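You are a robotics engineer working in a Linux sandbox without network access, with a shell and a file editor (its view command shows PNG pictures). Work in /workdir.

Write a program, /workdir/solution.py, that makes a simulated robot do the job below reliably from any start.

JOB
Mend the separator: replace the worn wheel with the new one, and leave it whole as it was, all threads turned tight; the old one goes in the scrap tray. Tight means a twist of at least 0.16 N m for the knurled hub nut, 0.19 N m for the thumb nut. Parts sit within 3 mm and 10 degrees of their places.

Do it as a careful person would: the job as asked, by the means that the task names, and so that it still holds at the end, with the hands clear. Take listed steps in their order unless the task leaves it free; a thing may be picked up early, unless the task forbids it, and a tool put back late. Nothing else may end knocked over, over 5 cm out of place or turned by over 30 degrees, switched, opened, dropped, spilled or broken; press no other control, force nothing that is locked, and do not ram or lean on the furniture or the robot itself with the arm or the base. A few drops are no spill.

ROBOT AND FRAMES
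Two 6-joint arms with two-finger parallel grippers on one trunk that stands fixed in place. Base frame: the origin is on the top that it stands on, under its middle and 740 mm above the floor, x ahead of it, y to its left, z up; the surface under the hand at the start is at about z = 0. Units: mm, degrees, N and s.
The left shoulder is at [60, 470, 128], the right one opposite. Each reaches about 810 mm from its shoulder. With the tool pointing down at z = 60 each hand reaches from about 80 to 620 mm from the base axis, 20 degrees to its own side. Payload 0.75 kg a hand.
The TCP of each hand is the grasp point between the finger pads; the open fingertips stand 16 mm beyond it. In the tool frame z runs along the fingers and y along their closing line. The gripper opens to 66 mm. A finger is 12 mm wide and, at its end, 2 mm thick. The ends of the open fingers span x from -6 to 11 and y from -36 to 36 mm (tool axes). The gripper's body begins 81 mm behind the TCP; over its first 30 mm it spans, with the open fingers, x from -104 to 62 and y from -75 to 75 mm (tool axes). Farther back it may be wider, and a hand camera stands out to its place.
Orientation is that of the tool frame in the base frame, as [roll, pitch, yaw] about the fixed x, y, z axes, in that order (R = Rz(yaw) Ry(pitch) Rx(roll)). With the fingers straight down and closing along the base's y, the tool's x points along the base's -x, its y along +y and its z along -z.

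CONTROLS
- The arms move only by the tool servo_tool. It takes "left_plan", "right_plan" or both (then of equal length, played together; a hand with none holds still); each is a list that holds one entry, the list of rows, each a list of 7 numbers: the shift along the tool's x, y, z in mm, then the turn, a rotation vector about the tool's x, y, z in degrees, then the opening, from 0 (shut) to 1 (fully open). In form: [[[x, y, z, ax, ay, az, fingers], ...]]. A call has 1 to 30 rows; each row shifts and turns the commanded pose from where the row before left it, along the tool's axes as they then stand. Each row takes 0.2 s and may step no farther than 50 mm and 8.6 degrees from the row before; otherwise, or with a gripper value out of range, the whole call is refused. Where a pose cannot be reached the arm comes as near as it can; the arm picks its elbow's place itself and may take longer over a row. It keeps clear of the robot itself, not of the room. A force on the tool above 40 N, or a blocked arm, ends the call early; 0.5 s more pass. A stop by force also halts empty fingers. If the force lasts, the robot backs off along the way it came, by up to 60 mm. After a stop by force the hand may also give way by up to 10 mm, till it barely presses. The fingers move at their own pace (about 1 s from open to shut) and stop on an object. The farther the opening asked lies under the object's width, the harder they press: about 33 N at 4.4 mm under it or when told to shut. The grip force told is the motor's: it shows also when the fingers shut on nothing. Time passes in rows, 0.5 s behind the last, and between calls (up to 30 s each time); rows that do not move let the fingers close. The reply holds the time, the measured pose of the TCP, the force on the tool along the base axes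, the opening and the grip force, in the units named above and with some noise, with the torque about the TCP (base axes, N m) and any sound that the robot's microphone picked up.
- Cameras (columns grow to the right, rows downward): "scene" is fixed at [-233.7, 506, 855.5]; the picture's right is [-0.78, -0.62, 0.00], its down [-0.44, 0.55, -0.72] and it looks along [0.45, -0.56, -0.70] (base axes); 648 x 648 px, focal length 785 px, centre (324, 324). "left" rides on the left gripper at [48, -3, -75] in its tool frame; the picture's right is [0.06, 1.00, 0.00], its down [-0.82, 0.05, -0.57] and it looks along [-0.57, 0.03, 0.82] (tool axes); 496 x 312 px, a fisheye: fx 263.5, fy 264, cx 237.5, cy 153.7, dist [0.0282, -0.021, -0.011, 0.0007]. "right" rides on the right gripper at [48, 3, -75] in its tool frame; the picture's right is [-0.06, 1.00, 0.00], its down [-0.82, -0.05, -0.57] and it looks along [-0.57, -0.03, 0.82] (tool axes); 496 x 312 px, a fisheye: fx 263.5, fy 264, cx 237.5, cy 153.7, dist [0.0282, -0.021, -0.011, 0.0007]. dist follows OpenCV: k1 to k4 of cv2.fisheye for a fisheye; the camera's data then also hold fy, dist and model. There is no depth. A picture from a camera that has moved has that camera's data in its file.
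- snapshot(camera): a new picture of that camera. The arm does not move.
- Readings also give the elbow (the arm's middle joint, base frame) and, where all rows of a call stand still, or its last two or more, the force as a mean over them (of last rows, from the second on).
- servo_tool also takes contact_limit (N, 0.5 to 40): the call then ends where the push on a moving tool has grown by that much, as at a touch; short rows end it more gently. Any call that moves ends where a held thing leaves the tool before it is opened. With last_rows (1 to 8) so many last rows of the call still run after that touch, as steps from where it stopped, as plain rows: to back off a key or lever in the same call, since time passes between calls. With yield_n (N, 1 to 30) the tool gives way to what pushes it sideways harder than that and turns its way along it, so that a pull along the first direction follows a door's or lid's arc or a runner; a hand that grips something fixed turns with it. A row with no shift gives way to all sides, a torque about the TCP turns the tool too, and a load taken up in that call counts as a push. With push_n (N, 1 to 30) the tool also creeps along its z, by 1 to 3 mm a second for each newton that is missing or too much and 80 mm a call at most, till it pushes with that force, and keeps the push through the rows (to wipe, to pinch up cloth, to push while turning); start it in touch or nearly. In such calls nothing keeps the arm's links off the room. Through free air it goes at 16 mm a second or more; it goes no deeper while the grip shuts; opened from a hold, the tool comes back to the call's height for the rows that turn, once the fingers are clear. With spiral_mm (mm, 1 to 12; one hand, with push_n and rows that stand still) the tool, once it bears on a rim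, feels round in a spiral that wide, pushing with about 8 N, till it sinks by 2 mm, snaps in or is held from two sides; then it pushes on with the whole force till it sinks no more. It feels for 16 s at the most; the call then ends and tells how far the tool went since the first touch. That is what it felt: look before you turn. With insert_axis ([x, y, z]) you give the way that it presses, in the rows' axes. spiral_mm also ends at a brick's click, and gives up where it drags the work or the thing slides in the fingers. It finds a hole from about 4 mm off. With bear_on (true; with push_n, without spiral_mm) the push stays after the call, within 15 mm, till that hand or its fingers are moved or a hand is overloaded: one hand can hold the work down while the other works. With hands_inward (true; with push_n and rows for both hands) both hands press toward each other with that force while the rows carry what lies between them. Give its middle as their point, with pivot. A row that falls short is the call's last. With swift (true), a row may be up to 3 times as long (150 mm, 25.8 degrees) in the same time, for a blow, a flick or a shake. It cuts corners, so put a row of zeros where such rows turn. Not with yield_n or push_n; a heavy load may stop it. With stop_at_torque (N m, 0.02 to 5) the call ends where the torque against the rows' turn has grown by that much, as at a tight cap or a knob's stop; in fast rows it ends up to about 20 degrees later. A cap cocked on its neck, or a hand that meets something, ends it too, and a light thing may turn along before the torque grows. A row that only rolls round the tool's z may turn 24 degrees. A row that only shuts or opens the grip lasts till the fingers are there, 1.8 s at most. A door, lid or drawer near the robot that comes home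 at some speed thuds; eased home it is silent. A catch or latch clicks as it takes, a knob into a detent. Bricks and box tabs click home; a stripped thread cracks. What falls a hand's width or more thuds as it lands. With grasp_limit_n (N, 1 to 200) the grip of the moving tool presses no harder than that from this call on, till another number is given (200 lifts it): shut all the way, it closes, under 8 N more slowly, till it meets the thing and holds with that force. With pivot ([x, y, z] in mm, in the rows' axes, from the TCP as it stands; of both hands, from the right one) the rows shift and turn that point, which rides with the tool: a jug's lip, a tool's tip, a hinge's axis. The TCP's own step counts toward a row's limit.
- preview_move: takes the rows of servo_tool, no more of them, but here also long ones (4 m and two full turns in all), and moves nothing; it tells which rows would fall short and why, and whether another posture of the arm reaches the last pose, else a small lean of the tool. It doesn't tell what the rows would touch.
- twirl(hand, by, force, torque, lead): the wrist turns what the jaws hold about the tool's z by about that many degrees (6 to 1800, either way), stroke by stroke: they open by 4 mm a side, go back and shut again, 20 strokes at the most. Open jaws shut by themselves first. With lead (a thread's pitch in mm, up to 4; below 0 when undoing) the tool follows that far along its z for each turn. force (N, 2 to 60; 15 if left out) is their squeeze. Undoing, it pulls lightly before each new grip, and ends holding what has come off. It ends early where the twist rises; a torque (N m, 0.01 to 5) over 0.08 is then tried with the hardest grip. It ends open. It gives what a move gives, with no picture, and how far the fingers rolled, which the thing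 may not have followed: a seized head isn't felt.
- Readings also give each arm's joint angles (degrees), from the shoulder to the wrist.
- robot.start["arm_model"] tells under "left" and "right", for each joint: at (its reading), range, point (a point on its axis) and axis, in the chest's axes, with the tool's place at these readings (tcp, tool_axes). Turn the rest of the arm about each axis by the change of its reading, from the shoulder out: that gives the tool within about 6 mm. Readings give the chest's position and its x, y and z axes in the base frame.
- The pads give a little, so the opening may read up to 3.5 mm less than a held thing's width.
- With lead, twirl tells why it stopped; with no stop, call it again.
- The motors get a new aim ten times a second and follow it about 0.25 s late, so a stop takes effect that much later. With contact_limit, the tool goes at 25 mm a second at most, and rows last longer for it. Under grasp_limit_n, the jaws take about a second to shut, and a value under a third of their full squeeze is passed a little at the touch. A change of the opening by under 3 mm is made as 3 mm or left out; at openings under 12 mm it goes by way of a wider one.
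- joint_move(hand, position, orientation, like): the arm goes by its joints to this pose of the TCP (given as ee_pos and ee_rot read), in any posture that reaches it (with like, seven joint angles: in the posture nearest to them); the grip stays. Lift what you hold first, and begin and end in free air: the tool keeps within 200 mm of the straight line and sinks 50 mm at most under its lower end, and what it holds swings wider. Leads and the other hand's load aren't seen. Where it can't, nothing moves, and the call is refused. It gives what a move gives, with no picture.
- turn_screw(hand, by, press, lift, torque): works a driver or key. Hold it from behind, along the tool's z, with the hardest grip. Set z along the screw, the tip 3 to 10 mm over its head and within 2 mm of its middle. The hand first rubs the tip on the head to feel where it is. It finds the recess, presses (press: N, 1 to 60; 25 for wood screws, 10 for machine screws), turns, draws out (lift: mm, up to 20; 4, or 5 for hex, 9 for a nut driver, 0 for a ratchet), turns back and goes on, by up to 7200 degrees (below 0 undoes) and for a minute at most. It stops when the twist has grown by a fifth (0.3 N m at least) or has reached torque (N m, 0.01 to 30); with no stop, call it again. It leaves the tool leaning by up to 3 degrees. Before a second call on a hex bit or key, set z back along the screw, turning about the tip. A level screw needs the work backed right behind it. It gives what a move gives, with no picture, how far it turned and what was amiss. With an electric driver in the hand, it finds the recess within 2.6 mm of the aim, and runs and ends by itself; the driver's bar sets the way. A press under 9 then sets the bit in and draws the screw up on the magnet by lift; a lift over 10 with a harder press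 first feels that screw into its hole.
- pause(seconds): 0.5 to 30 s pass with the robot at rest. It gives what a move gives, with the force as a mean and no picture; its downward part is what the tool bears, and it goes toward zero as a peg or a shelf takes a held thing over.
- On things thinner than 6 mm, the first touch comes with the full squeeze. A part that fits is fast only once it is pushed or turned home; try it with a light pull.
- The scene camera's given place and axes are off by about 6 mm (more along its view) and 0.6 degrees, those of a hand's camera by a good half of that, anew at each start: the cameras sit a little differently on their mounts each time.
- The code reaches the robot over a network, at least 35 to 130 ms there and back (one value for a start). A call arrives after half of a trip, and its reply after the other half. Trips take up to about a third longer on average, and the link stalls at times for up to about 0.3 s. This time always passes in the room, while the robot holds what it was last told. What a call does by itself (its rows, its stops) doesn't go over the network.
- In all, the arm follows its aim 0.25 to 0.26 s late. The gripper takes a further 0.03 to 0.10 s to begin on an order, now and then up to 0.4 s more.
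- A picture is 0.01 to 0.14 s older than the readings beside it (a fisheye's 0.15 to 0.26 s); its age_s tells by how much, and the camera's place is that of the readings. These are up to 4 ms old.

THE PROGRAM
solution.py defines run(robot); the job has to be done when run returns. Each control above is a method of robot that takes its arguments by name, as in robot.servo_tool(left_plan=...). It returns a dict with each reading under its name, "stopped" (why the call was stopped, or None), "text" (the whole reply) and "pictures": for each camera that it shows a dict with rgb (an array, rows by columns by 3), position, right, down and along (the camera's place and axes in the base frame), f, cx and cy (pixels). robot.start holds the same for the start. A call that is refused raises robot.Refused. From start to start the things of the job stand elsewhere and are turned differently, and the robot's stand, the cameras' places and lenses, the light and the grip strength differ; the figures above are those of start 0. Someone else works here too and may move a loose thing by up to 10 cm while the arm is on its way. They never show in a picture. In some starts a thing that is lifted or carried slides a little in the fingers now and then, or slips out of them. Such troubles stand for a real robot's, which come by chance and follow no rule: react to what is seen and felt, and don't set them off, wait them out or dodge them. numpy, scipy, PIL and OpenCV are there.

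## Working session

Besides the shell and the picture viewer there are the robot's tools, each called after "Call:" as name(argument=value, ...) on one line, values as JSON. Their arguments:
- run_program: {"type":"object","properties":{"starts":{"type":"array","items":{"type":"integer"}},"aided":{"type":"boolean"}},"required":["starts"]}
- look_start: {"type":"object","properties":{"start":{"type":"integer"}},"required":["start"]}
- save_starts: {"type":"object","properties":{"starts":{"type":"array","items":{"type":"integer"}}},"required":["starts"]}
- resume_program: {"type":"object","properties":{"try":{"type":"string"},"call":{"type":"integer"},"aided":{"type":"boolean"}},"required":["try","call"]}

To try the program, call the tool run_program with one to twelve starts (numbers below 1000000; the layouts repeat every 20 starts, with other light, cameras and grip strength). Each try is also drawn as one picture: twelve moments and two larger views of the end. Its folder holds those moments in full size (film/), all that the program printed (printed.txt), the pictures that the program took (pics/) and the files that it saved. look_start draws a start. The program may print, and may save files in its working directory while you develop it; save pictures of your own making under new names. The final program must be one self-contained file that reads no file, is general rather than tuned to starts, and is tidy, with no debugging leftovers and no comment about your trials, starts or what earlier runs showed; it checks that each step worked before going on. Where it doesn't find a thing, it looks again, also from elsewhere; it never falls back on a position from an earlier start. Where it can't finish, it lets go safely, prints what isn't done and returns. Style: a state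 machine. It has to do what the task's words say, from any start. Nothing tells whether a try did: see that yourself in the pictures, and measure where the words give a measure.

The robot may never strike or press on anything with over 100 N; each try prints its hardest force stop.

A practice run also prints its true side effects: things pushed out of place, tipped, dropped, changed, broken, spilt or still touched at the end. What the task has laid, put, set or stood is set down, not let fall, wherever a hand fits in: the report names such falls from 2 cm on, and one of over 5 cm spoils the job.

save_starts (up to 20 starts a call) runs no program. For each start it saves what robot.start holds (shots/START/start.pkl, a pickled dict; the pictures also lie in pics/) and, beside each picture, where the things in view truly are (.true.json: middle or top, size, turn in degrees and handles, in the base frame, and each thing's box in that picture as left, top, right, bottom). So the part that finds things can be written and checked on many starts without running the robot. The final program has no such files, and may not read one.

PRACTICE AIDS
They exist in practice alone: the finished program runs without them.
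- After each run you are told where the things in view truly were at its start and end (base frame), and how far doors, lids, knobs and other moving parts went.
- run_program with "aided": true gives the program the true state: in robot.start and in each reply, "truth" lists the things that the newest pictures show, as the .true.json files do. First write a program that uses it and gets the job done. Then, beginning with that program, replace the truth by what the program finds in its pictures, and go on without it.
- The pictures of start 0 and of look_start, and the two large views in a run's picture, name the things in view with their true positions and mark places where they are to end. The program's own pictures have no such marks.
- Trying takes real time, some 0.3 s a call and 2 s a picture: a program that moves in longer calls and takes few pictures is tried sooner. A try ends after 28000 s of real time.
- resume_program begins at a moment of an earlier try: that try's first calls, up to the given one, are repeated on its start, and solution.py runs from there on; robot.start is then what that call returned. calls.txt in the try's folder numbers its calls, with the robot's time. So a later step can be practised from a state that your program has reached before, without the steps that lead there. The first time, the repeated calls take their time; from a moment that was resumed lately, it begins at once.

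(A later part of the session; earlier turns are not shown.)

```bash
        rise = place[2] + self.hand_length - self.shoulder[2]
        farthest = np.sqrt(max((self.length - spare) ** 2 - rise ** 2, 300.0 ** 2))
        way = place[:2] - self.shoulder[:2]
        return np.r_[self.shoulder[:2] + unit(way) * np.clip(norm(way), 200, farthest), place[2]]

    def reaches(self, target, spare=17.0):
        place = target[:3, 3]
        return norm(self.within_reach(place, spare) - place) < 0.1 and abs(self.wrist(target)) < WRIST_LIMIT - 8

    # readings

    def read_pose(self, reply):
        placed = pose(reply[self.side + "_ee_pos"])
        placed[:3, :3] = Rotation.from_euler("xyz", reply[self.side + "_ee_rot"], degrees=True).as_matrix()
        return placed

    def take(self, reply):
        """Note the readings of a reply. The read pose tells the joints more finely than their own."""
        rough = np.array(reply[self.side + "_joint angles"], float)[JOINTS]
        placed, slope = self.chain(rough)
        trust = slope.T * (100, 100, 100, 400, 400, 400)
        error = difference(self.read_pose(reply), placed)
        self.joints = rough + np.linalg.solve(trust @ slope + 100 * np.eye(6), trust @ error)
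        self.opening = reply[self.side + "_opening"]
        self.force = np.array(reply[self.side + "_wrist_force"], float)
        self.moment = np.array(reply[self.side + "_moment"], float)
        self.stopped, self.text = reply["stopped"], reply["text"]

    @property
    def pose(self):
        return self.true_pose(self.joints)

    @property
    def place(self):
        return self.pose[:3, 3]

    @property
    def load_pose(self):
        return self.pose @ self.offset

    def mount(self, values):
        return self.nominal_mount @ pose(values[MOUNT_SHIFT], values[MOUNT_TURN])

    def grips(self, part):
        return part.width - 6 < self.opening < part.width + 2

    # motion

    def play(self, rows, pressing=False, **options):
        """Run rows with the present grip. The command is taken to stay near the joints, unless
        the hand is pressing on something."""
        rows = [[*map(float, row), float(self.grip)] for row in rows]
        for first in range(0, len(rows), 30):
            plan = {self.side + "_plan": [rows[first:first + 30]]}
            self.take(self.robot.servo_tool(**plan, **options))
            if self.stopped:
                break
        stopped = self.stopped
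        if stopped or "out of reach" in self.text:
            self.command = self.joints.copy()
        elif not pressing:
            self.command = self.joints + np.clip(self.command - self.joints, -1.3 * FRICTION, 1.3 * FRICTION)
        surprise = stopped and "asked" not in stopped and "spiral_mm" not in options
        if self.load and surprise:
            self.take(self.robot.pause(seconds=0.5))
        if self.load and not self.grips(self.load):
            part, self.load = self.load, None
            part.where, part.pose = LOST, self.load_pose
            raise Trouble(f"the {part.name} has slipped out of the fingers")
        if surprise:
            raise Trouble(stopped)

    def rows_to(self, goals, step):
        """Servo rows that lead the command through these joint angles on straight lines."""
        rows, here = [], self.chain(self.command)[0]
        for goal in goals:
            start = here
            way = difference(self.chain(goal)[0], start)
            count = int(np.ceil(max(norm(way[:3]) / step, norm(way[3:]) / 8.3, 1e-6)))
            for share in np.arange(1, count + 1) / count:
                there = shifted(start, share * way[:3], share * way[3:])
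                row = inverse(here) @ there
                rows.append([*row[:3, 3], *rotvec(row)])
                here = there
        self.command = goals[-1]
        return rows

    def move(self, *targets, step=32.0, rest=0, **options):
        """Go through the poses on straight lines, leading each joint by its friction at the end."""
        goals, joints, here = [], self.joints, self.pose
        for target in targets:
            way = difference(target, here)
            for share in (0.4, 0.8, 1.0):
                before = joints
                joints = self.solve(shifted(here, share * way[:3], share * way[3:]), joints)
            goals.append(joints)
            here = target
        heading = np.clip((joints - before) / 0.015, -1, 1)
        trail = np.clip(self.command - self.joints, -1.3 * FRICTION, 1.3 * FRICTION)
        goals[-1] = joints + np.where(trail * heading > 0.8 * FRICTION, trail, 0.8 * FRICTION * heading)
        self.play(self.rows_to(goals, step) + [np.zeros(6)] * rest, **options)

    def settle(self, target, within=0.7, height=1.2, tries=6):
        """Correct the pose until it lies this near the target, sideways and in height."""
        for _ in range(tries):
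            error = difference(target, self.pose)
            if norm(error[:2]) < within and abs(error[2]) < height and norm(error[3:]) < 1.0:
                return
            self.move(target, rest=1)

    def nudge(self, shift, step=3.0, **options):
        """Shift the command, whether or not the hand can follow."""
        slope = self.chain(self.command)[1]
        goal = self.command + np.linalg.solve(slope, np.r_[shift, 0, 0, 0])
        self.play(self.rows_to([goal], step), pressing=True, **options)

    def roll(self, turn, step=24.0, rest=0, **options):
        """Turn the wrist alone, anticlockwise as seen from above."""
        count = max(1, int(np.ceil(abs(turn) / step)))
        self.command = self.command + np.r_[0, 0, 0, 0, 0, turn * np.sign(self.axes[5, 2])]
        self.play([(0, 0, 0, 0, 0, -turn / count)] * count + [np.zeros(6)] * rest, **options)

    def lower(self, target, floor, limit=6.0):
        """Go down toward a pose till the hand meets something; a stop above `floor` is tried twice."""
        for _ in range(4):
            before = self.place[2]
            self.move(target, step=3.5, contact_limit=limit)
            if not self.stopped or self.place[2] < floor or self.place[2] > before - 1:
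                return

    def open(self, width=FULL_OPEN, **options):
        self.load = None
        self.grip = float(np.clip(width / FULL_OPEN, 0, 1))
        self.play([np.zeros(6)], **options)

    def shut(self, force=200):
        self.grip = 0.0
        self.play([np.zeros(6)] * 2, grasp_limit_n=force)

    # seeing

    def view(self, data=None):
        picture = Picture(data or self.robot.snapshot(camera=self.side)["pictures"][self.side])
        lens, mount = Lens(self.lens_data, self.values[LENS]), self.mount(self.values)
        picture.block_fingers(lens, inverse(mount), self.opening)
        return View(picture, lens, self.pose @ mount)

    def learn(self, picture, things, start, reaches=(6, 4, 3, 2, 2)):
        """Improve the calibration on a picture, if most of the edges sought are found in it.

        `things` maps the calibration and the tool's pose to shapes with their base-frame poses.
        """
        known = len(self.values)
        memory = {}

        def scene(x):
            key = x[:STAND.stop].tobytes()
            if key not in memory:
                memory[key] = self.true_pose(self.joints, x)
            tool = shifted(memory[key], x[known:known + 3], x[known + 3:])
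            to_camera = inverse(tool @ self.mount(x))
            return (Lens(self.lens_data, x[LENS]),
                    [(shape, to_camera @ placed) for shape, placed in things(x, tool)])

        covariance = np.diag(np.r_[self.values * 0, SLACK] ** 2)
        covariance[:known, :known] = self.covariance
        x, covariance, support = fit_edges(picture, scene, np.r_[self.values, np.zeros(6)], covariance,
                                           np.r_[start, np.zeros(6)], reaches)
        shares, counts = np.array(support).T
        if counts.sum() < 50 or shares @ counts < 0.65 * counts.sum():
            return False
        self.values = x[:known]
        self.covariance = covariance[:known, :known] + np.diag((0.004 * SPREAD * (SPREAD < 10)) ** 2)
        return True

    def find_fingers(self, data=None):
        """Calibrate the camera's mount on the open fingers."""
        view, shape = self.view(data), fingers_shape(self.opening)
        view.picture.blocked[:] = 0
        shifts = grid((11, 1), (11, 1), (18, 2))
        scores = view.scores([(shape, self.pose)], shifts @ view.camera[:3, :3].T)
        start = self.values.copy()
        start[MOUNT_SHIFT] -= shifts[scores.argmax()]
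        return self.learn(view.picture, lambda values, tool: [(shape, tool)], start, (5, 4, 3, 2, 2))
E
cat > src/g_bench.py <<'E'


# ------------------------------------------------------------------------------------- bench

WORK_MIDDLE, WORK_REACH = np.array([250.0, 60.0, 0.0]), 380.0     # the part of the table searched
ON_TABLE = (4, 4, 1.2, 0.6, 0.6, 8)         # how far a thing that stands may lie from a sighting
ON_SEAT = (0.5, 0.5, 4, 1.5, 1.5, 3)
# Looks at the separator that calibrate an arm: how far back, how high, and the hand's yaw.
CALIBRATION = ((45, 225, 0), (85, 190, 0), (50, 195, 50), (50, 195, -60), (35, 185, 0))


def site_of(values):
    x, y, yaw = values[SITE]
    return upright((x, y, 0), yaw)


class Bench:
    """What stands where; how the hands get about in it, and how they find things."""

    def __init__(self, robot):
        self.robot = robot
        self.left, self.right = Arm(robot, "left"), Arm(robot, "right")
        self.trunk = trunk_shape([self.left.shoulder, self.right.shoulder])
        self.base, self.site = base_shape(), None
        self.tray = Part("scrap tray", tray_shape(), (0, 0, 0), 0, 0, period=180)
        self.worn = Part("worn wheel", wheel_shape(True), (0, 0, PLATE_TOP), 29, 30, WHEEL_TURNS)
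        self.wheel = Part("new wheel", wheel_shape(False), (0, 0, PLATE_TOP), 29, 30, WHEEL_TURNS, 360)
        self.guard = Part("wheel guard", guard_shape(), (0, 0, 112), 31.5, 17.5, period=180)
        self.stack = [                      # all that goes on after the wheel, in its order
            Part("spacer collar", collar_shape(), (0, 0, 72), 19, 25),
            Part("hub nut", hub_nut_shape(), (0, 0, 83), 21, 29.5, pitch=1.25, twist=0.16),
            self.guard,
            Part("right thumb nut", thumb_nut_shape(), (0, -POST, 117), 22.5, 25.5, pitch=1.0, twist=0.19),
            Part("left thumb nut", thumb_nut_shape(), (0, POST, 117), 22.5, 25.5, pitch=1.0, twist=0.19)]
        self.parts = [self.worn, self.wheel, *self.stack]
        self.wheel.where = self.tray.where = LOST
        self.unknown = []                   # what a hand has met where nothing was known to be

    def seat(self, part):
        return self.site @ part.seat

    def things(self, but=None):
        """All that is known to stand on the table, as shapes with their poses."""
        known = [] if self.site is None else [(self.base, self.site)]
        return known + [(part.shape, part.pose) for part in (*self.parts, self.tray)
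                        if part is not but and part.pose is not None and part.where not in (HELD, LOST)]

    def hiding(self, arm, but):
        """All that may hide a thing from an arm's camera."""
        held = [(arm.load.shape, arm.load_pose)] if arm.load and arm.load is not but else []
        return self.things(but) + held

    # getting about

    def gap(self, points, but=None):
        """How far these points stay from all that stands about."""
        middle, gaps = points.mean(0), [50.0]
        span = norm(points[:, :2] - middle[:2]).max() + 50
        for shape, placed in [(self.trunk, np.eye(4)), *self.things(but), *self.unknown]:
            if norm(placed[:2, 3] - middle[:2]) < span + shape.radius:
                gaps.append(shape.gap(carry(inverse(placed), points)))
        return min(gaps)

    def hand_gap(self, tool, part):
        """The room round a hand that opens on a part."""
        return self.gap(carry(tool, hand_points(part.width + 12)), part)

    def route(self, arm, target):
        """Poses that lead to a target: across at the lowest clear height, and round the pole."""
        points = hand_points(max(arm.opening, arm.grip * FULL_OPEN))
        if arm.load:
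            points = np.vstack([points, carry(arm.offset, arm.load.shape.corners)])
        here = arm.pose
        ends = [(one[:3, 3], arm.wrist(one)) for one in (here, target)]
        aside = (ends[0][0] + ends[1][0]) / 2
        aside[0] = max(aside[0], 190)
        lowest, best = max(here[2, 3], target[2, 3]), (-1.0, None)
        for level in [lowest, *(z for z in (100, 140, 170, 185, 210) if z > lowest + 5)]:
            for stops in (ends, [ends[0], (aside, ends[0][1]), (aside, ends[1][1]), ends[1]]):
                way = []
                for (start, begin), (end, finish) in zip(stops, stops[1:]):
                    count = int(max(norm((end - start)[:2]) / 30, abs(finish - begin) / 8)) + 1
                    for share in np.linspace(0, 1, count + 1)[1 if way else 0:]:
                        place = arm.within_reach(np.r_[(start + share * (end - start))[:2], level])
                        way.append(hand_down(place, arm.bearing(place) + begin + share * (finish - begin)))
                gap = min(self.gap(carry(one, points)) for one in way)
                if gap > 12:
                    return way
                if gap > best[0] + 1:
                    best = gap, way
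        if best[0] < 4:
            raise Trouble(f"there is no clear way to {np.round(target[:3, 3])}")
        return best[1]

    def travel(self, arm, target, rest=0):
        other = self.right if arm is self.left else self.left
        if abs(other.place[1] - other.shoulder[1]) > 120 and other.calibrated is not None:
            self.withdraw(other)
        self.go(arm, target, rest)

    def go(self, arm, target, rest=0):
        way, here = self.route(arm, target), arm.pose
        way = [one for one in way if min(norm(difference(one, end)) for end in (here, target)) > 4]
        arm.move(*way, target, rest=rest)

    def withdraw(self, arm):
        """Take a hand up in front of its own shoulder, out of the other's way."""
        place = np.r_[arm.shoulder[0] + 240, 0.93 * arm.shoulder[1], 270]
        self.go(arm, hand_down(place))

    # looking

    def look_at(self, arm, place, height, aside=0.0):
        """A view of a place from above, with the hand kept to the robot's side of the separator."""
        place = np.array([place[0] - 25, place[1] + aside, height])
        place[0] = np.clip(place[0], 130, WORK_MIDDLE[0] + 90 if self.site is None else self.site[0, 3] + 40)
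        if not arm.load:
            arm.grip = 1.0
        self.travel(arm, hand_down(arm.within_reach(place, 15)), rest=2)
        return arm.view()

    def nearer(self, place):
        """The arm that is to look at a place: the left one wherever it gets near."""
        above = np.r_[place[:2], 80]
        return self.left if norm(self.left.within_reach(above) - above) < 70 else self.right

    def views(self, near=None):
        """Views of the table, one after the other, each with the middle and reach to search."""
        if near is not None:
            yield self.look_at(self.nearer(near), near, 200), np.r_[near[:2], 0], 160.0
        data = self.robot.snapshot(camera="scene")["pictures"]["scene"]
        yield View(Picture(data), Lens(data), camera_pose(data)), WORK_MIDDLE, WORK_REACH
        for arm, rows in ((self.left, (260, 60)), (self.right, (-160, -330))):
            for y in rows:
                for x in (360, 250, 140):
                    yield self.look_at(arm, (x, y), 220), np.array([x, y, 0.0]), 280.0

    def sight(self, arm, view, part, guess, reach):
        """A standing thing's pose, sought within `reach` of a guess; None if it isn't there."""
        turns = np.arange(-30, 31, 6) if part.period == 180 else (0,)
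        if part.period == 180 and reach > 60:
            turns = np.arange(-90, 90, 6)
        others = self.hiding(arm, part)
        for _, placed in view.search(part.shape, guess[:3, 3], reach, yaw_of(guess) + np.array(turns)):
            if self.taken(placed, part):
                continue
            placed, support = view.fit(part.shape, placed, ON_TABLE, others, reaches=(8, 5, 3, 2))
            if part.period == 360:
                placed = view.best_turn(part.shape, placed, np.arange(0, 360, 2.5))
                placed, support = view.fit(part.shape, placed, (1, 1, 0.5, 0.3, 0.3, 2), others)
            if support > 0.62:
                return upright(placed[:3, 3], yaw_of(placed))
        return None

    def taken(self, placed, part):
        """Whether a sighting is of another thing that is known."""
        return any(other is not part and other.where in (LOOSE, SCRAPPED)
                   and norm(other.pose[:2, 3] - placed[:2, 3]) < 0.7 * other.shape.radius
                   for other in self.parts)

    def locate(self, part):
        """Find a thing on the table: from where it was last, then from everywhere."""
        last = part.pose
        yaw = 0.0 if last is None else yaw_of(last)
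        turns = np.arange(-90, 90, 9) if part is self.guard else np.arange(-18, 19, 6) if part is self.tray else (0,)
        tried = []
        for view, middle, reach in self.views(None if last is None else last[:3, 3]):
            for score, guess in view.search(part.shape, middle, reach, yaw + np.array(turns), count=4):
                place = guess[:3, 3]
                known = self.taken(guess, part) or any(norm(place - one) < 25 for one in tried)
                if score < (0.46 if part.period == 180 else 0.39) or known or place[0] > self.site[0, 3] + 160:
                    continue
                tried.append(place)
                arm = self.ready(self.nearer(place))
                aside = -170 if arm.load else 0
                found = self.sight(arm, self.look_at(arm, place, 175, aside), part, guess, 45)
                if found is not None:
                    part.where, part.pose = LOOSE, found
                    return
        raise Trouble(f"the {part.name} can't be found")

    def see_seated(self, view, part, rise=0.0):
        """How far a part stands above its seat; None if it isn't seen there."""
        seat = self.seat(part)
        guess = shifted(seat, (0, 0, rise))
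        placed, support = view.fit(part.shape, guess, ON_SEAT, self.things(part))
        return placed[2, 3] - seat[2, 3] if support > 0.6 and lean_of(placed) < 6 else None

    def see_grip(self, arm):
        """Measure the part in the fingers. Gives how far it has slid, and how far it has tipped."""
        view, shape, tool = arm.view(), arm.load.shape, arm.pose
        guess, pinch = arm.load_pose, tool @ pose((0, 0, TIP - 3))
        shifts = grid((4.8, 0.6), (1.2, 0.6), (9, 1.5))
        scores = view.scores([(shape, guess)], shifts @ tool[:3, :3].T) - 0.004 * norm(shifts)
        start = shifts[scores.argmax()]
        if arm.load.period:
            moved = shifted(guess, tool[:3, :3] @ start)
            guess = shifted(view.best_turn(shape, moved, np.arange(-12, 12.1, 1.5)), -tool[:3, :3] @ start)
        placed, support = view.fit(shape, guess, (3, 1, 4, 1.5, 4, 3), (), start, pinch)
        change = difference(placed, guess)
        if abs(change[2]) < 1.8 and norm(change[3:5]) < 3:
            placed, support = view.fit(shape, guess, (2, 1, 0.4, 0.7, 0.7, 3), (), start * (1, 1, 0), pinch)
        if support < 0.5:
            return np.inf, np.inf
        arm.offset = inverse(tool) @ placed
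        return abs(arm.offset[2, 3] - arm.load.hold), 180 - lean_of(arm.offset)

    # the separator

    def find_separator(self):
        """Find the separator by its guard, and calibrate the left arm on it."""
        start = self.left.view(self.robot.start["pictures"]["left"]), WORK_MIDDLE, WORK_REACH
        for view, middle, reach in chain([start], self.views()):
            middle = middle + self.guard.seat[:3, 3]
            for score, guess in view.search(self.guard.shape, middle, reach, np.arange(-18, 19, 6), 1):
                if score > 0.5 and self.calibrate(self.left, guess @ inverse(self.guard.seat)):
                    return
        raise Trouble("the separator can't be found")

    def calibrate(self, arm, guess):
        """Calibrate an arm on views of the separator; the left one also fixes its place."""
        before = arm.values.copy(), arm.covariance.copy()
        mounted = sorted((part for part in self.parts if part.where == SEATED), key=lambda part: part is not self.guard)

        def things(values, _):
            site = site_of(values)
            return [(part.shape, site @ part.seat) for part in mounted] + [(self.base, site)]

        arm.values[SITE] = *guess[:2, 3], yaw_of(guess)
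        if arm is self.right:
            arm.covariance[SITE, SITE] = np.diag([1.5, 1.5, 0.3]) ** 2
        good = 0
        for back, height, turn in CALIBRATION:
            site = site_of(arm.values)
            yaw = turn if arm is self.left else 70 + 0.7 * turn
            place = carry(site @ upright((0, 0, 0), yaw), (-back, 0, height))
            arm.grip = 1.0
            self.travel(arm, hand_down(arm.within_reach(place, 15), yaw_of(site) + yaw), rest=2)
            view, start = arm.view(), arm.values.copy()
            if not good:
                shifts = grid((39, 1.5), (39, 1.5), (16, 4))
                shift = shifts[view.scores(things(start, None)[:1], shifts, most=80).argmax()]
                start[SITE][:2] += shift[:2]
                start[STAND][0] -= shift[2]
            good += arm.learn(view.picture, things, start, (10, 8, 6, 4, 3, 2, 2) if good < 2 else (6, 4, 3, 2, 2))
        if good < 4:
            arm.values, arm.covariance = before
            return False
        if arm is self.left:
            self.site = site_of(arm.values)
            for part in mounted:
                part.pose = self.seat(part)
        arm.calibrated = True
        return True

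    def ready(self, arm):
        if not arm.calibrated and not self.calibrate(arm, self.site):
            raise Trouble(f"the {arm.side} arm can't be calibrated")
        return arm

    # choosing

    def grasp_for(self, arm, part, placed, yaws, room=8.0):
        """The first of these yaws at which an arm can take a part; None if there is none."""
        for yaw in yaws:
            if (arm.reaches(part.grasp(placed, yaw, HOVER))
                    and self.hand_gap(part.grasp(placed, yaw), part) > room):
                return yaw
        return None

    def fitting_grasp(self, part, placed):
        """A yaw at which the left hand can take a part and then put it on."""
        seat = self.seat(part)
        turns = [turn for turn in part.turns
                 if not part.period or self.left.reaches(part.grasp(seat, yaw_of(seat) + turn))]
        return self.grasp_for(self.left, part, placed, yaw_of(placed) + np.array(turns))

    def free_spot(self, arm):
        """Where to stand the held part: near the separator, on the robot's side, with room round it."""
        part, centre = arm.load, self.site[:3, 3]
        spots = centre + grid((280, 20), (280, 20), (0, 1))
        spots = spots[(spots[:, 0] > 50) & (spots[:, 0] < centre[0] + 20)]
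        turn = yaw_of(arm.pose) - yaw_of(arm.load_pose)
        for spot in sorted(spots, key=lambda spot: norm(spot - centre - (-40, 40, 0))):
            if self.gap(spot + np.array([(0, 0, 5), (0, 0, 20)])) < 45:
                continue
            for yaw in range(0, -360, -45):
                placed = upright(spot, yaw - turn)
                if (self.gap(carry(placed, part.shape.corners)) > 32
                        and self.grasp_for(arm, part, placed, [yaw], 18) is not None
                        and self.fitting_grasp(part, placed) is not None):
                    return placed
        raise Trouble(f"there is no room for the {part.name}")
E
sed -i 's/^from functools import cached_property/from functools import cached_property\nfrom itertools import chain/' src/a_head.py
sed -i 's/ and other.calibrated is not None:/:/; s/^ON_TABLE = /HOVER = 45.0                                # a hand looks at a part from this far above its grasp\nON_TABLE = /' src/g_bench.py
cat > src/h_job.py <<'E'


# --------------------------------------------------------------------------------------- job

THREAD_TURNS = 6.0                          # a nut leaves its thread after about so many turns
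STROKE = 2 * WRIST_LIMIT
TWIST_MARGIN = 0.10                         # nuts are turned this much tighter than they must be
MOST_TROUBLES, MOST_STEPS = 14, 150


class Job:
    """The state machine. Each state is a method, and returns the next one, or None at the end."""

    def __init__(self, robot):
        self.robot, self.bench = robot, Bench(robot)
        self.arm, self.part = self.bench.left, None     # the arm at work, and the part in question
        self.drags = []                     # the wrist's own friction, as read in free turns
        self.inspected = False

    def run(self):
        state, troubles = self.survey, 0
        for _ in range(MOST_STEPS):
            try:
                state = state()
            except (Trouble, self.robot.Refused) as trouble:
                print(f"{state.__name__}: {trouble}")
                troubles += 1
                state = self.recover
            if state is None or troubles > MOST_TROUBLES:
                break
        self.finish()

    # states

    def survey(self):
        """Calibrate the cameras; find the separator, the scrap tray and the new wheel."""
        bench = self.bench
        for arm in (bench.left, bench.right):
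            if not arm.find_fingers(self.robot.start["pictures"][arm.side]):
                bench.withdraw(arm)
                if not arm.find_fingers():
                    raise Trouble(f"the {arm.side} camera doesn't see its fingers")
        bench.find_separator()
        return self.choose

    def choose(self):
        """Pick the next step from where the parts are."""
        bench = self.bench
        if bench.site is None:
            return self.survey
        for part in (bench.tray, *bench.parts):
            if part.where == LOST:
                self.part = part
                return self.find
        self.arm = bench.left
        if bench.wheel.where == LOOSE and bench.wheel.where != SEATED and bench.worn.where == SEATED:
            if not bench.left.reaches(bench.wheel.grasp(bench.wheel.pose, -60, HOVER), 120):
                bench.ready(bench.right)
        if bench.worn.where == SEATED:
            self.part = next(part for part in bench.parts[::-1] if part.where == SEATED)
            return self.unscrew if self.part.pitch else self.lift_off
        if bench.worn.where != SCRAPPED:
            self.part = bench.worn
            return self.fetch
        for self.part in (bench.wheel, *bench.stack):
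            if self.part.where != SEATED:
                return self.fetch
            if self.part.pitch and not self.part.tight:
                return self.screw_down
        return self.inspect

    def find(self):
        """Look for a thing whose place isn't known: on its seat, if it was there, or on the table."""
        bench, part = self.bench, self.part
        if part.pose is not None and norm(part.pose[:2, 3] - bench.seat(part)[:2, 3]) < 25:
            view = bench.look_at(bench.left, bench.seat(part)[:3, 3], max(part.peg + 55, 165))
            for rise in (0.0, THREAD_TURNS * part.pitch):
                seen = bench.see_seated(view, part, rise)
                if seen is not None and abs(seen - rise) < 2.5:
                    part.where, part.pose = SEATED, shifted(bench.seat(part), (0, 0, rise))
                    return self.choose
        bench.locate(part)
        return self.choose

    def unscrew(self):
        """Turn a nut back, stroke by stroke, till a light pull lifts it."""
        bench, arm, part = self.bench, self.arm, self.part
        seat, rise = bench.seat(part), THREAD_TURNS * part.pitch
        part.tight = False
        self.approach(part.pose, arm.bearing(seat[:3, 3]) - WRIST_LIMIT)
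        for _ in range(13):
            self.regrip(-WRIST_LIMIT)
            arm.roll(STROKE)
            if arm.moment[2] > -0.2:
                self.follow_thread(STROKE)
            if part.pose[2, 3] > seat[2, 3] + 0.85 * rise and self.comes_free():
                return self.draw_off
        raise Trouble(f"the {part.name} doesn't come off")

    def lift_off(self):
        """Take hold of a part that only rests on its seat."""
        part = self.part
        yaw = yaw_of(part.pose) + part.turns[0]
        self.approach(part.pose, yaw)
        self.arm.settle(part.grasp(part.pose, yaw))
        self.close_on_part()
        return self.draw_off

    def draw_off(self):
        """Draw the gripped part up, clear of its stud or spindle."""
        bench, arm, part = self.bench, self.arm, self.part
        self.take_up()
        above = part.grasp(shifted(bench.seat(part), (0, 0, part.peg + 10 - part.seat[2, 3])), yaw_of(arm.pose))
        arm.move(above, step=5, contact_limit=18)
        if arm.stopped:
            raise Trouble(f"the {part.name} sticks")
        return self.scrap if part is bench.worn else self.park

    def park(self):
        """Stand the held part on a free spot of the table."""
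        bench, arm, part = self.bench, self.arm, self.part
        spot = bench.free_spot(arm)
        if not self.set_down(spot):
            bench.unknown.append((Shape().drum(part.shape.radius, 0, 25), spot))
            return self.park
        return self.choose

    def scrap(self):
        """Set the worn wheel down in the scrap tray."""
        bench, arm, part, tray = self.bench, self.arm, self.part, self.bench.tray
        view = bench.look_at(arm, tray.pose[:3, 3], 175, aside=-170)
        tray.pose = bench.sight(arm, view, tray, tray.pose, 20)
        if tray.pose is None:
            tray.where = LOST
            bench.locate(tray)
        spot = shifted(tray.pose, (0, 0, TRAY_FLOOR))
        yaw = bench.grasp_for(arm, part, spot, yaw_of(spot) + np.array(ANY_TURN))
        if yaw is None:
            raise Trouble("the hand has no room at the scrap tray")
        if not self.set_down(upright(spot[:3, 3], yaw - yaw_of(arm.pose) + yaw_of(arm.load_pose))):
            return self.scrap
        if part.where == LOOSE:
            view = bench.look_at(arm, tray.pose[:3, 3], 175)
            seen = bench.sight(arm, view, tray, tray.pose, 20)
            if seen is None:
                tray.where = LOST
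            elif (np.abs(carry(inverse(seen), part.pose[:3, 3])[:2]) < (32, 47)).all():
                part.where = SCRAPPED
        return self.choose

    def fetch(self):
        """Look at a part from just above, and pick it up."""
        bench, part = self.bench, self.part
        arm, yaw = bench.left, bench.fitting_grasp(part, part.pose)
        direct = yaw is not None
        for other in () if direct else (bench.left, bench.right):
            arm = other
            yaws = arm.bearing(part.pose[:3, 3]) + np.array(ANY_TURN)
            yaw = bench.grasp_for(arm, part, part.pose, yaws, 14)
            yaw = bench.grasp_for(arm, part, part.pose, yaws, 3) if yaw is None else yaw
            if yaw is not None:
                break
        if yaw is None:
            raise Trouble(f"no hand gets at the {part.name}")
        self.arm = bench.ready(arm)
        arm.grip = (part.width + 16) / FULL_OPEN
        bench.travel(arm, part.grasp(part.pose, yaw, HOVER), rest=2)
        seen = bench.sight(arm, arm.view(), part, part.pose, 22)
        if seen is None:
            part.where = LOST
            return self.choose
        change, part.pose = difference(seen, part.pose), seen
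        if norm(change[:2]) > 8 or abs(change[5]) > 8:
            return self.fetch
        yaw += change[5] if part.period else 0
        arm.grip = (part.width + 12) / FULL_OPEN
        arm.move(part.grasp(seen, yaw, 20))
        arm.lower(part.grasp(seen, yaw), 0, limit=9)
        if arm.place[2] > seen[2, 3] + part.hold + 4:
            part.where = LOST
            raise Trouble(f"the fingers met something above the {part.name}")
        arm.settle(part.grasp(seen, yaw))
        self.close_on_part()
        self.take_up()
        arm.move(shifted(arm.pose, (0, 0, 30)), step=12)
        if not direct:
            return self.park
        return self.scrap if part is bench.worn else self.put_on

    def put_on(self):
        """Thread the held part over its stud or spindle, and lower it as far as it goes."""
        bench, arm, part = self.bench, self.arm, self.part
        seat = bench.seat(part)
        hand = arm.bearing(seat[:3, 3]) + WRIST_LIMIT if part.pitch else yaw_of(seat)
        yaw = yaw_of(seat) if part.period else hand - yaw_of(arm.pose) + yaw_of(arm.load_pose)

        def tool(height):
            return upright((*seat[:2, 3], height), yaw) @ inverse(arm.offset)

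        bench.travel(arm, tool(part.peg + 16), rest=1)
        slid, tipped = bench.see_grip(arm)
        if slid > 5 or tipped > 5 or (part.pitch and norm(arm.offset[:2, 3]) > 2.2):
            print(f"the {part.name} sits badly in the fingers")
            return self.park
        floor = seat[2, 3] + THREAD_TURNS * part.pitch
        arm.move(tool(part.peg + 3), step=8)
        arm.settle(tool(part.peg + 2.5), within=0.5)
        arm.lower(tool(floor - 3), tool(floor + 1.5)[2, 3])
        if arm.load_pose[2, 3] > part.peg - 1.2:
            arm.play([np.zeros(6)] * 2, push_n=8, spiral_mm=3)
            arm.lower(tool(floor - 3), tool(floor + 1.5)[2, 3])
        if part.pitch:
            return self.start_thread
        if part is bench.wheel and arm.load_pose[2, 3] > floor + 2:
            self.find_pin(floor)
        if arm.load_pose[2, 3] > floor + 2:
            raise Trouble(f"the {part.name} stops {arm.load_pose[2, 3] - floor:.1f} mm above its seat")
        self.let_go(seat)
        return self.check_seated

    def start_thread(self):
        """Give a nut its first turn under a light push, and try it with a pull."""
        arm, part = self.arm, self.part
        arm.nudge((0, 0, -3))
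        arm.roll(-WRIST_LIMIT - arm.wrist(arm.pose), step=16, pressing=True, stop_at_torque=0.15)
        cocked = arm.stopped
        if cocked:
            arm.roll(WRIST_LIMIT - arm.wrist(arm.pose), step=16)
        else:
            arm.nudge((0, 0, 2))
        if self.comes_free():
            raise Trouble(f"the {part.name} hasn't taken its thread")
        part.where, arm.load = SEATED, None
        part.pose = shifted(self.bench.seat(part), (0, 0, (THREAD_TURNS - 0.9) * part.pitch))
        return self.screw_down

    def screw_down(self):
        """Run a nut down with a light grip till the twist rises; then turn it tight."""
        arm, part = self.arm, self.part
        if norm(arm.place - part.grasp(part.pose, 0)[:3, 3]) > 8:
            self.approach(part.pose, arm.bearing(part.pose[:3, 3]) + WRIST_LIMIT)
        for _ in range(11):
            self.regrip(WRIST_LIMIT, force=14)
            arm.roll(-STROKE, step=20, stop_at_torque=0.1)
            self.follow_thread(arm.wrist(arm.pose) - WRIST_LIMIT)
            if (arm.stopped or arm.moment[2] > self.drag() + 0.1) and self.tighten():
                part.tight = True
                self.let_go(self.bench.seat(part))
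                return self.check_seated
        raise Trouble(f"the {part.name} doesn't get tight")

    def check_seated(self):
        """See from above that the part just put on sits on its seat."""
        bench, part = self.bench, self.part
        rise = bench.see_seated(self.arm.view(), part)
        if rise is None or abs(rise) > 2.5:
            rise = bench.see_seated(bench.look_at(self.arm, part.pose[:3, 3], 185), part)
        if rise is None or abs(rise) > 2.5:
            print(f"the {part.name} isn't seen on its seat")
            return self.unscrew if part.pitch else self.lift_off
        return self.choose

    def inspect(self):
        """A last look at the whole: the separator, and the worn wheel in the tray."""
        bench, arm = self.bench, self.arm
        view = bench.look_at(arm, bench.site[:3, 3] - (20, 0, 0), 195)
        for part in bench.stack[2:]:
            rise = bench.see_seated(view, part)
            if rise is None or abs(rise) > 3:
                print(f"the {part.name} can't be made out on its seat")
        view = bench.look_at(arm, bench.tray.pose[:3, 3], 175)
        if bench.sight(arm, view, bench.worn, bench.worn.pose, 45) is None:
            bench.worn.where = LOST
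            return self.choose
        self.inspected = True
        return None

    def recover(self):
        """After a trouble: go straight up, and carry on with what the hand still holds."""
        arm = self.arm
        if not arm.load and arm.grip == 0:
            arm.open(arm.opening + 12, grasp_limit_n=200)
        above = arm.within_reach(np.r_[arm.place[:2], max(arm.place[2], min(arm.place[2] + 70, 175))])
        arm.move(hand_down(above, yaw_of(arm.pose)), step=6)
        if not arm.load:
            return self.choose
        self.part = arm.load
        return self.park

    def finish(self):
        """Set down what is still held, take the hands clear, and tell what isn't done."""
        bench = self.bench
        for arm in (bench.left, bench.right):
            try:
                if arm.load:
                    self.arm, self.part = arm, arm.load
                    self.park()
                if not arm.load and arm.grip == 0:
                    arm.open(arm.opening + 12)
                bench.withdraw(arm)
            except (Trouble, self.robot.Refused) as trouble:
                print(f"finish: {trouble}")
        undone = [] if bench.worn.where == SCRAPPED else ["the worn wheel isn't in the scrap tray"]
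        for part in (bench.wheel, *bench.stack):
            if part.where != SEATED:
                undone.append(f"the {part.name} isn't on its seat")
            elif part.pitch and not part.tight and bench.worn.where != SEATED:
                undone.append(f"the {part.name} isn't tight")
        print("Not done: " + "; ".join(undone) + "." if undone else "The separator is mended.")

    # moves that several states share

    def approach(self, placed, yaw):
        """Bring the open fingers down round the part on its seat."""
        arm, part = self.arm, self.part
        arm.grip = (part.width + 12) / FULL_OPEN
        self.bench.travel(arm, part.grasp(placed, yaw, 22))
        arm.lower(part.grasp(placed, yaw), 0, limit=10)
        if arm.place[2] > placed[2, 3] + part.hold + 4:
            raise Trouble(f"the fingers met something above the {part.name}")

    def close_on_part(self, force=200):
        self.arm.shut(force)
        if not self.arm.grips(self.part):
            self.part.where, self.part.tight = LOST, False
            raise Trouble(f"the fingers missed the {self.part.name}")

    def take_up(self):
        """Note that the gripped part now goes with the hand."""
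        arm, part = self.arm, self.part
        arm.load, part.where = part, HELD
        arm.offset = inverse(part.grasp(part.pose, yaw_of(arm.pose))) @ part.pose

    def let_go(self, seat):
        arm, part = self.arm, self.part
        arm.open(part.width + 12, grasp_limit_n=200)
        part.where, part.pose = SEATED, seat
        arm.move(part.grasp(seat, yaw_of(arm.pose), 40), step=15, rest=1)

    def set_down(self, spot):
        """Lower the held part onto a spot, let go and look at it. False if something is in the way."""
        bench, arm, part = self.bench, self.arm, self.part

        def tool(above):
            return shifted(spot, (0, 0, above)) @ inverse(arm.offset)

        bench.travel(arm, tool(32 if spot[2, 3] > 1 else 20), rest=1)
        if bench.see_grip(arm)[1] > 12:
            arm.offset = inverse(part.grasp(arm.load_pose, yaw_of(arm.pose))) @ upright(
                arm.load_pose[:3, 3], yaw_of(arm.load_pose))
        arm.lower(tool(-9), tool(3)[2, 3])
        if arm.load_pose[2, 3] > spot[2, 3] + 9:
            arm.move(tool(50), step=12)
            return False
        placed = arm.load_pose
        arm.open(part.width + 14)
        part.where, part.pose = LOOSE, upright((*placed[:2, 3], spot[2, 3]), yaw_of(placed))
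        arm.move(part.grasp(part.pose, yaw_of(arm.pose), HOVER), step=15, rest=1)
        seen = bench.sight(arm, arm.view(), part, part.pose, 15)
        if seen is None:
            part.where = LOST
        else:
            part.pose = seen
        return True

    def regrip(self, wrist, force=200):
        """Let go of the nut, turn the wrist to this angle, and take the nut again."""
        arm, part = self.arm, self.part
        if arm.grip == 0:
            arm.open(part.width + 11)
        turn = wrist - arm.wrist(arm.pose)
        if abs(turn) > 5:
            arm.roll(turn)
        if abs(turn) > 90:
            self.drags.append(-arm.moment[2] * np.sign(turn))
        arm.settle(part.grasp(part.pose, yaw_of(arm.pose)), within=1.2, height=1.5, tries=4)
        self.close_on_part(force)

    def drag(self):
        return max(float(np.mean(self.drags)), 0.03) if self.drags else 0.08

    def follow_thread(self, turn):
        """Note how far a nut has risen, or sunk, by a turn."""
        part = self.part
        floor = part.seat[2, 3]
        part.pose = part.pose.copy()
        part.pose[2, 3] = np.clip(part.pose[2, 3] + part.pitch * turn / 360, floor,
                                  floor + THREAD_TURNS * part.pitch)

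    def comes_free(self):
        """Pull lightly at the gripped nut; whether it came up."""
        arm = self.arm
        start, pulled = arm.place[2], 0.0
        for pull in (4.5, 2.0, 2.0, 2.0):
            arm.nudge((0, 0, pull))
            pulled += pull
            if arm.place[2] > start + 2.5:
                return True
            if arm.force[2] < -10:
                break
        arm.nudge((0, 0, -pulled), step=6)
        return False

    def find_pin(self, floor):
        """Turn the wheel to and fro on the drive pin, under a light push, till it sinks over it."""
        arm = self.arm
        arm.nudge((0, 0, -3))
        for turn in (5, -10, 17, -24):
            arm.roll(turn, step=1.5, pressing=True)
            if arm.load_pose[2, 3] < PIN_TOP - 1.2:
                break
        arm.lower(shifted(arm.pose, (0, 0, floor - 3 - arm.load_pose[2, 3])), 0)

    def tighten(self):
        """Turn the nut in small steps with the full grip; whether the twist reached its goal."""
        arm, part = self.arm, self.part
        goal = part.twist + TWIST_MARGIN + self.drag()
        self.regrip(arm.wrist(arm.pose) if arm.wrist(arm.pose) > -40 else 60)
        turned = 0.0
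        while turned < 110:
            step = float(np.clip((goal - arm.moment[2]) / 0.025, 2.5, 8))
            arm.roll(-step, step=4, rest=2)
            turned += step
            if arm.moment[2] > goal:
                arm.play([np.zeros(6)] * 3)
                if arm.moment[2] > goal - 0.03:
                    return True
        return False


def run(robot):
    Job(robot).run()
E
cat > dev/trace.py <<'E'

# ---- dev tracing
def _fmt(a): return np.array2string(np.asarray(a),precision=1,suppress_small=True,separator=',').replace(' ','')
def _truth(robot,part):
    key={'hub nut':'knurled hub nut'}.get(part.name,'thumb nut' if 'thumb' in part.name else part.name)
    return ' '.join(f"T{_fmt(t['centre'][:2])}z{t['foot_top_z'][0]:.0f}y{t['yaw']:.0f}t{t['tilt']}" for t in (robot.truth or []) if t['name']==key and 'centre' in t)
def _state(job):
    b=job.bench
    return dict(site=b.site,parts=[(p.where,p.pose,p.tight) for p in (*b.parts,b.tray)],drags=job.drags,arm=job.arm.side,part=job.part and job.part.name,
        arms={a.side:dict({k:getattr(a,k) for k in('values','covariance','calibrated','grip','offset','command','joints','opening','force','moment')},load=a.load and a.load.name) for a in(b.left,b.right)})
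def _restore(job,s):
    b=job.bench; b.site=s['site']; job.drags=s['drags']; names={p.name:p for p in (*b.parts,b.tray)}
    for p,v in zip((*b.parts,b.tray),s['parts']): p.where,p.pose,p.tight=v
    for a in(b.left,b.right):
        a.__dict__.update(s['arms'][a.side]); a.load=names.get(a.load)
    job.arm=getattr(b,s['arm']); job.part=names.get(s['part'])
STATES='survey find unscrew lift_off draw_off park scrap fetch put_on start_thread screw_down check_seated inspect recover finish'.split()
def _wrap_state(name):
    f=getattr(Job,name)
    def g(self):
        r=self.robot
        print(f'== {name} [{self.part and self.part.name}] call {r.n} t {r.t:.0f}',flush=True)
        os.makedirs('states',exist_ok=True); pickle.dump((name,_state(self)),open(f'states/{r.n}_{name}.pkl','wb'))
        return f(self)
    g.__name__=name; setattr(Job,name,g)
for _n in dir(Job):
    if _n in STATES or _n in globals().get('MORE_STATES',()): _wrap_state(_n)
def _after(cls,name,say):
    f=getattr(cls,name)
    def g(self,*a,**k):
        out=f(self,*a,**k); s=say(self,out,*a,**k)
        if s: print('   '+s,flush=True)
        return out
    setattr(cls,name,g)
_last={}
def _fit_say(v,out,shape,guess,spread,*a,**k):
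    _last['fit']=f'sup {out[1]:.2f} d{_fmt(difference(out[0],guess))}'; _last.setdefault('all',[]).append(_last['fit']); _last['v']=(v,shape,out[0])
def _pic(tag,robot):
    if 'v' in _last:
        v,shape,P=_last.pop('v'); os.makedirs('seen',exist_ok=True); cv2.imwrite(f'seen/{robot.n:03}_{tag}.jpg',overlay(v.picture,v.lens,v.near([(shape,P)]))[...,::-1])
    return ' | '.join(_last.pop('all',[]))
_after(View,'fit',_fit_say)
_after(Bench,'sight',lambda b,out,arm,view,part,guess,reach,*a,**k:f"sight {arm.side} {part.name} -> {None if out is None else _fmt(np.r_[out[:3,3],yaw_of(out)])} {_truth(b.robot,part)} {_pic('sight',b.robot)}")
_after(Bench,'see_seated',lambda b,out,view,part,*a,**k:f"seated {part.name} -> {out} {_truth(b.robot,part)} {_pic('seated',b.robot)}")
_after(Bench,'see_grip',lambda b,out,arm:f"grip {_fmt(out)} off {_fmt(arm.offset[:3,3])} at {_fmt(np.r_[arm.load_pose[:3,3],yaw_of(arm.load_pose)])} {_truth(b.robot,arm.load)} {_pic('grip',b.robot)}")
_after(Bench,'calibrate',lambda b,out,arm,guess:f"calibrate {arm.side} {out} {_fmt(arm.values)} {_truth(b.robot,b.guard)}")
def _rd(a):
    T=a.pose; s=f"[{a.robot.n}] tcp {_fmt(T[:3,3])} w {a.wrist(T):.0f} op {a.opening} F {_fmt(a.force)} Mz {a.moment[2]:.2f}"
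    if a.load: s+=f' load {_fmt(a.load_pose[:3,3])}'
    return s+(' STOP' if a.stopped else '')
_after(Arm,'lower',lambda a,out,t,*x,**k:f"lower {_rd(a)} err {_fmt(difference(a.pose,t))}")
_after(Arm,'nudge',lambda a,out,s,*x,**k:f"nudge {_fmt(s)} {_rd(a)}")
_after(Arm,'roll',lambda a,out,s,*x,**k:f"roll {s:.0f} {_rd(a)}" if a.grip==0 else None)
_after(Arm,'shut',lambda a,out,*x,**k:f"shut {_rd(a)} sq {a.robot.last[a.side+'_finger_force']}")
_after(Arm,'settle',lambda a,out,t,within=.7,*x,**k:f"settle [{a.robot.n}] err {_fmt(difference(a.pose,t))}" if within<1 else None)
_after(Arm,'play',lambda a,out,*x,**k:f"spiral {_rd(a)}" if 'spiral_mm' in k else None)
def run(robot):
    robot=Recorder(robot); resume=globals().get('RESUME')
    if resume:
        folder,n,name=resume; now=robot.start; robot.start=pickle.load(open(f'/workdir/runs/{folder}/start.pkl','rb')); robot.n=n
    pickle.dump(robot.start,open('start.pkl','wb'))
    job=Job(robot)
    if resume:
        _restore(job,pickle.load(open(f'/workdir/runs/{folder}/states/{n}_{name}.pkl','rb'))[1]); job.survey=getattr(job,name)
    job.run(); print('drags',_fmt(np.array(job.drags)*100),'END t',robot.t,'cpu',round(time.process_time()))
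E
python3 - <<'E'
p='/workdir/dev/hooks.py'; s=open(p).read()
s=s.replace("s.truth=robot.start.get('truth')","s.truth=robot.start.get('truth'); s.t=0; s.last=robot.start")
s=s.replace("if r.get('truth'): s.truth=r['truth']","if r.get('truth'): s.truth=r['truth']\n            if 't' in r: s.t=r['t']; s.last=r")
s=s.replace("if extra or r['stopped']: print","if extra and not (r['stopped'] and 'asked' in r['stopped']): print").replace("[:110]","[:300]")
open(p,'w').write(s)
E
python3 dev/build.py dev/trace.py; python3 -m pyflakes solution.py 2>/dev/null | head; python3 -c "import ast;ast.parse(open('/workdir/solution.py').read())"
```

```text
(no output)
```

```bash
cd /workdir && wc -l src/* dev/*.py && ls
```

```text
    13 src/a_head.py
   104 src/b_geom.py
   122 src/c_shape.py
   124 src/d_parts.py
   222 src/e_vision.py
   282 src/f_arm.py
   294 src/g_bench.py
   432 src/h_job.py
    17 dev/base0.py
     8 dev/build.py
    38 dev/bundle0.py
   138 dev/edge0.py
    85 dev/finger0.py
    29 dev/hooks.py
    41 dev/kin0.py
  1622 dev/lib.py
    14 dev/mont.py
    27 dev/off.py
    65 dev/trace.py
    42 dev/util.py
    46 dev/x1.py
    42 dev/x2.py
    57 dev/x3.py
    37 dev/x_common.py
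  3901 total
dev
pics
runs
shots
solution.py
src
src_v0
start0
```

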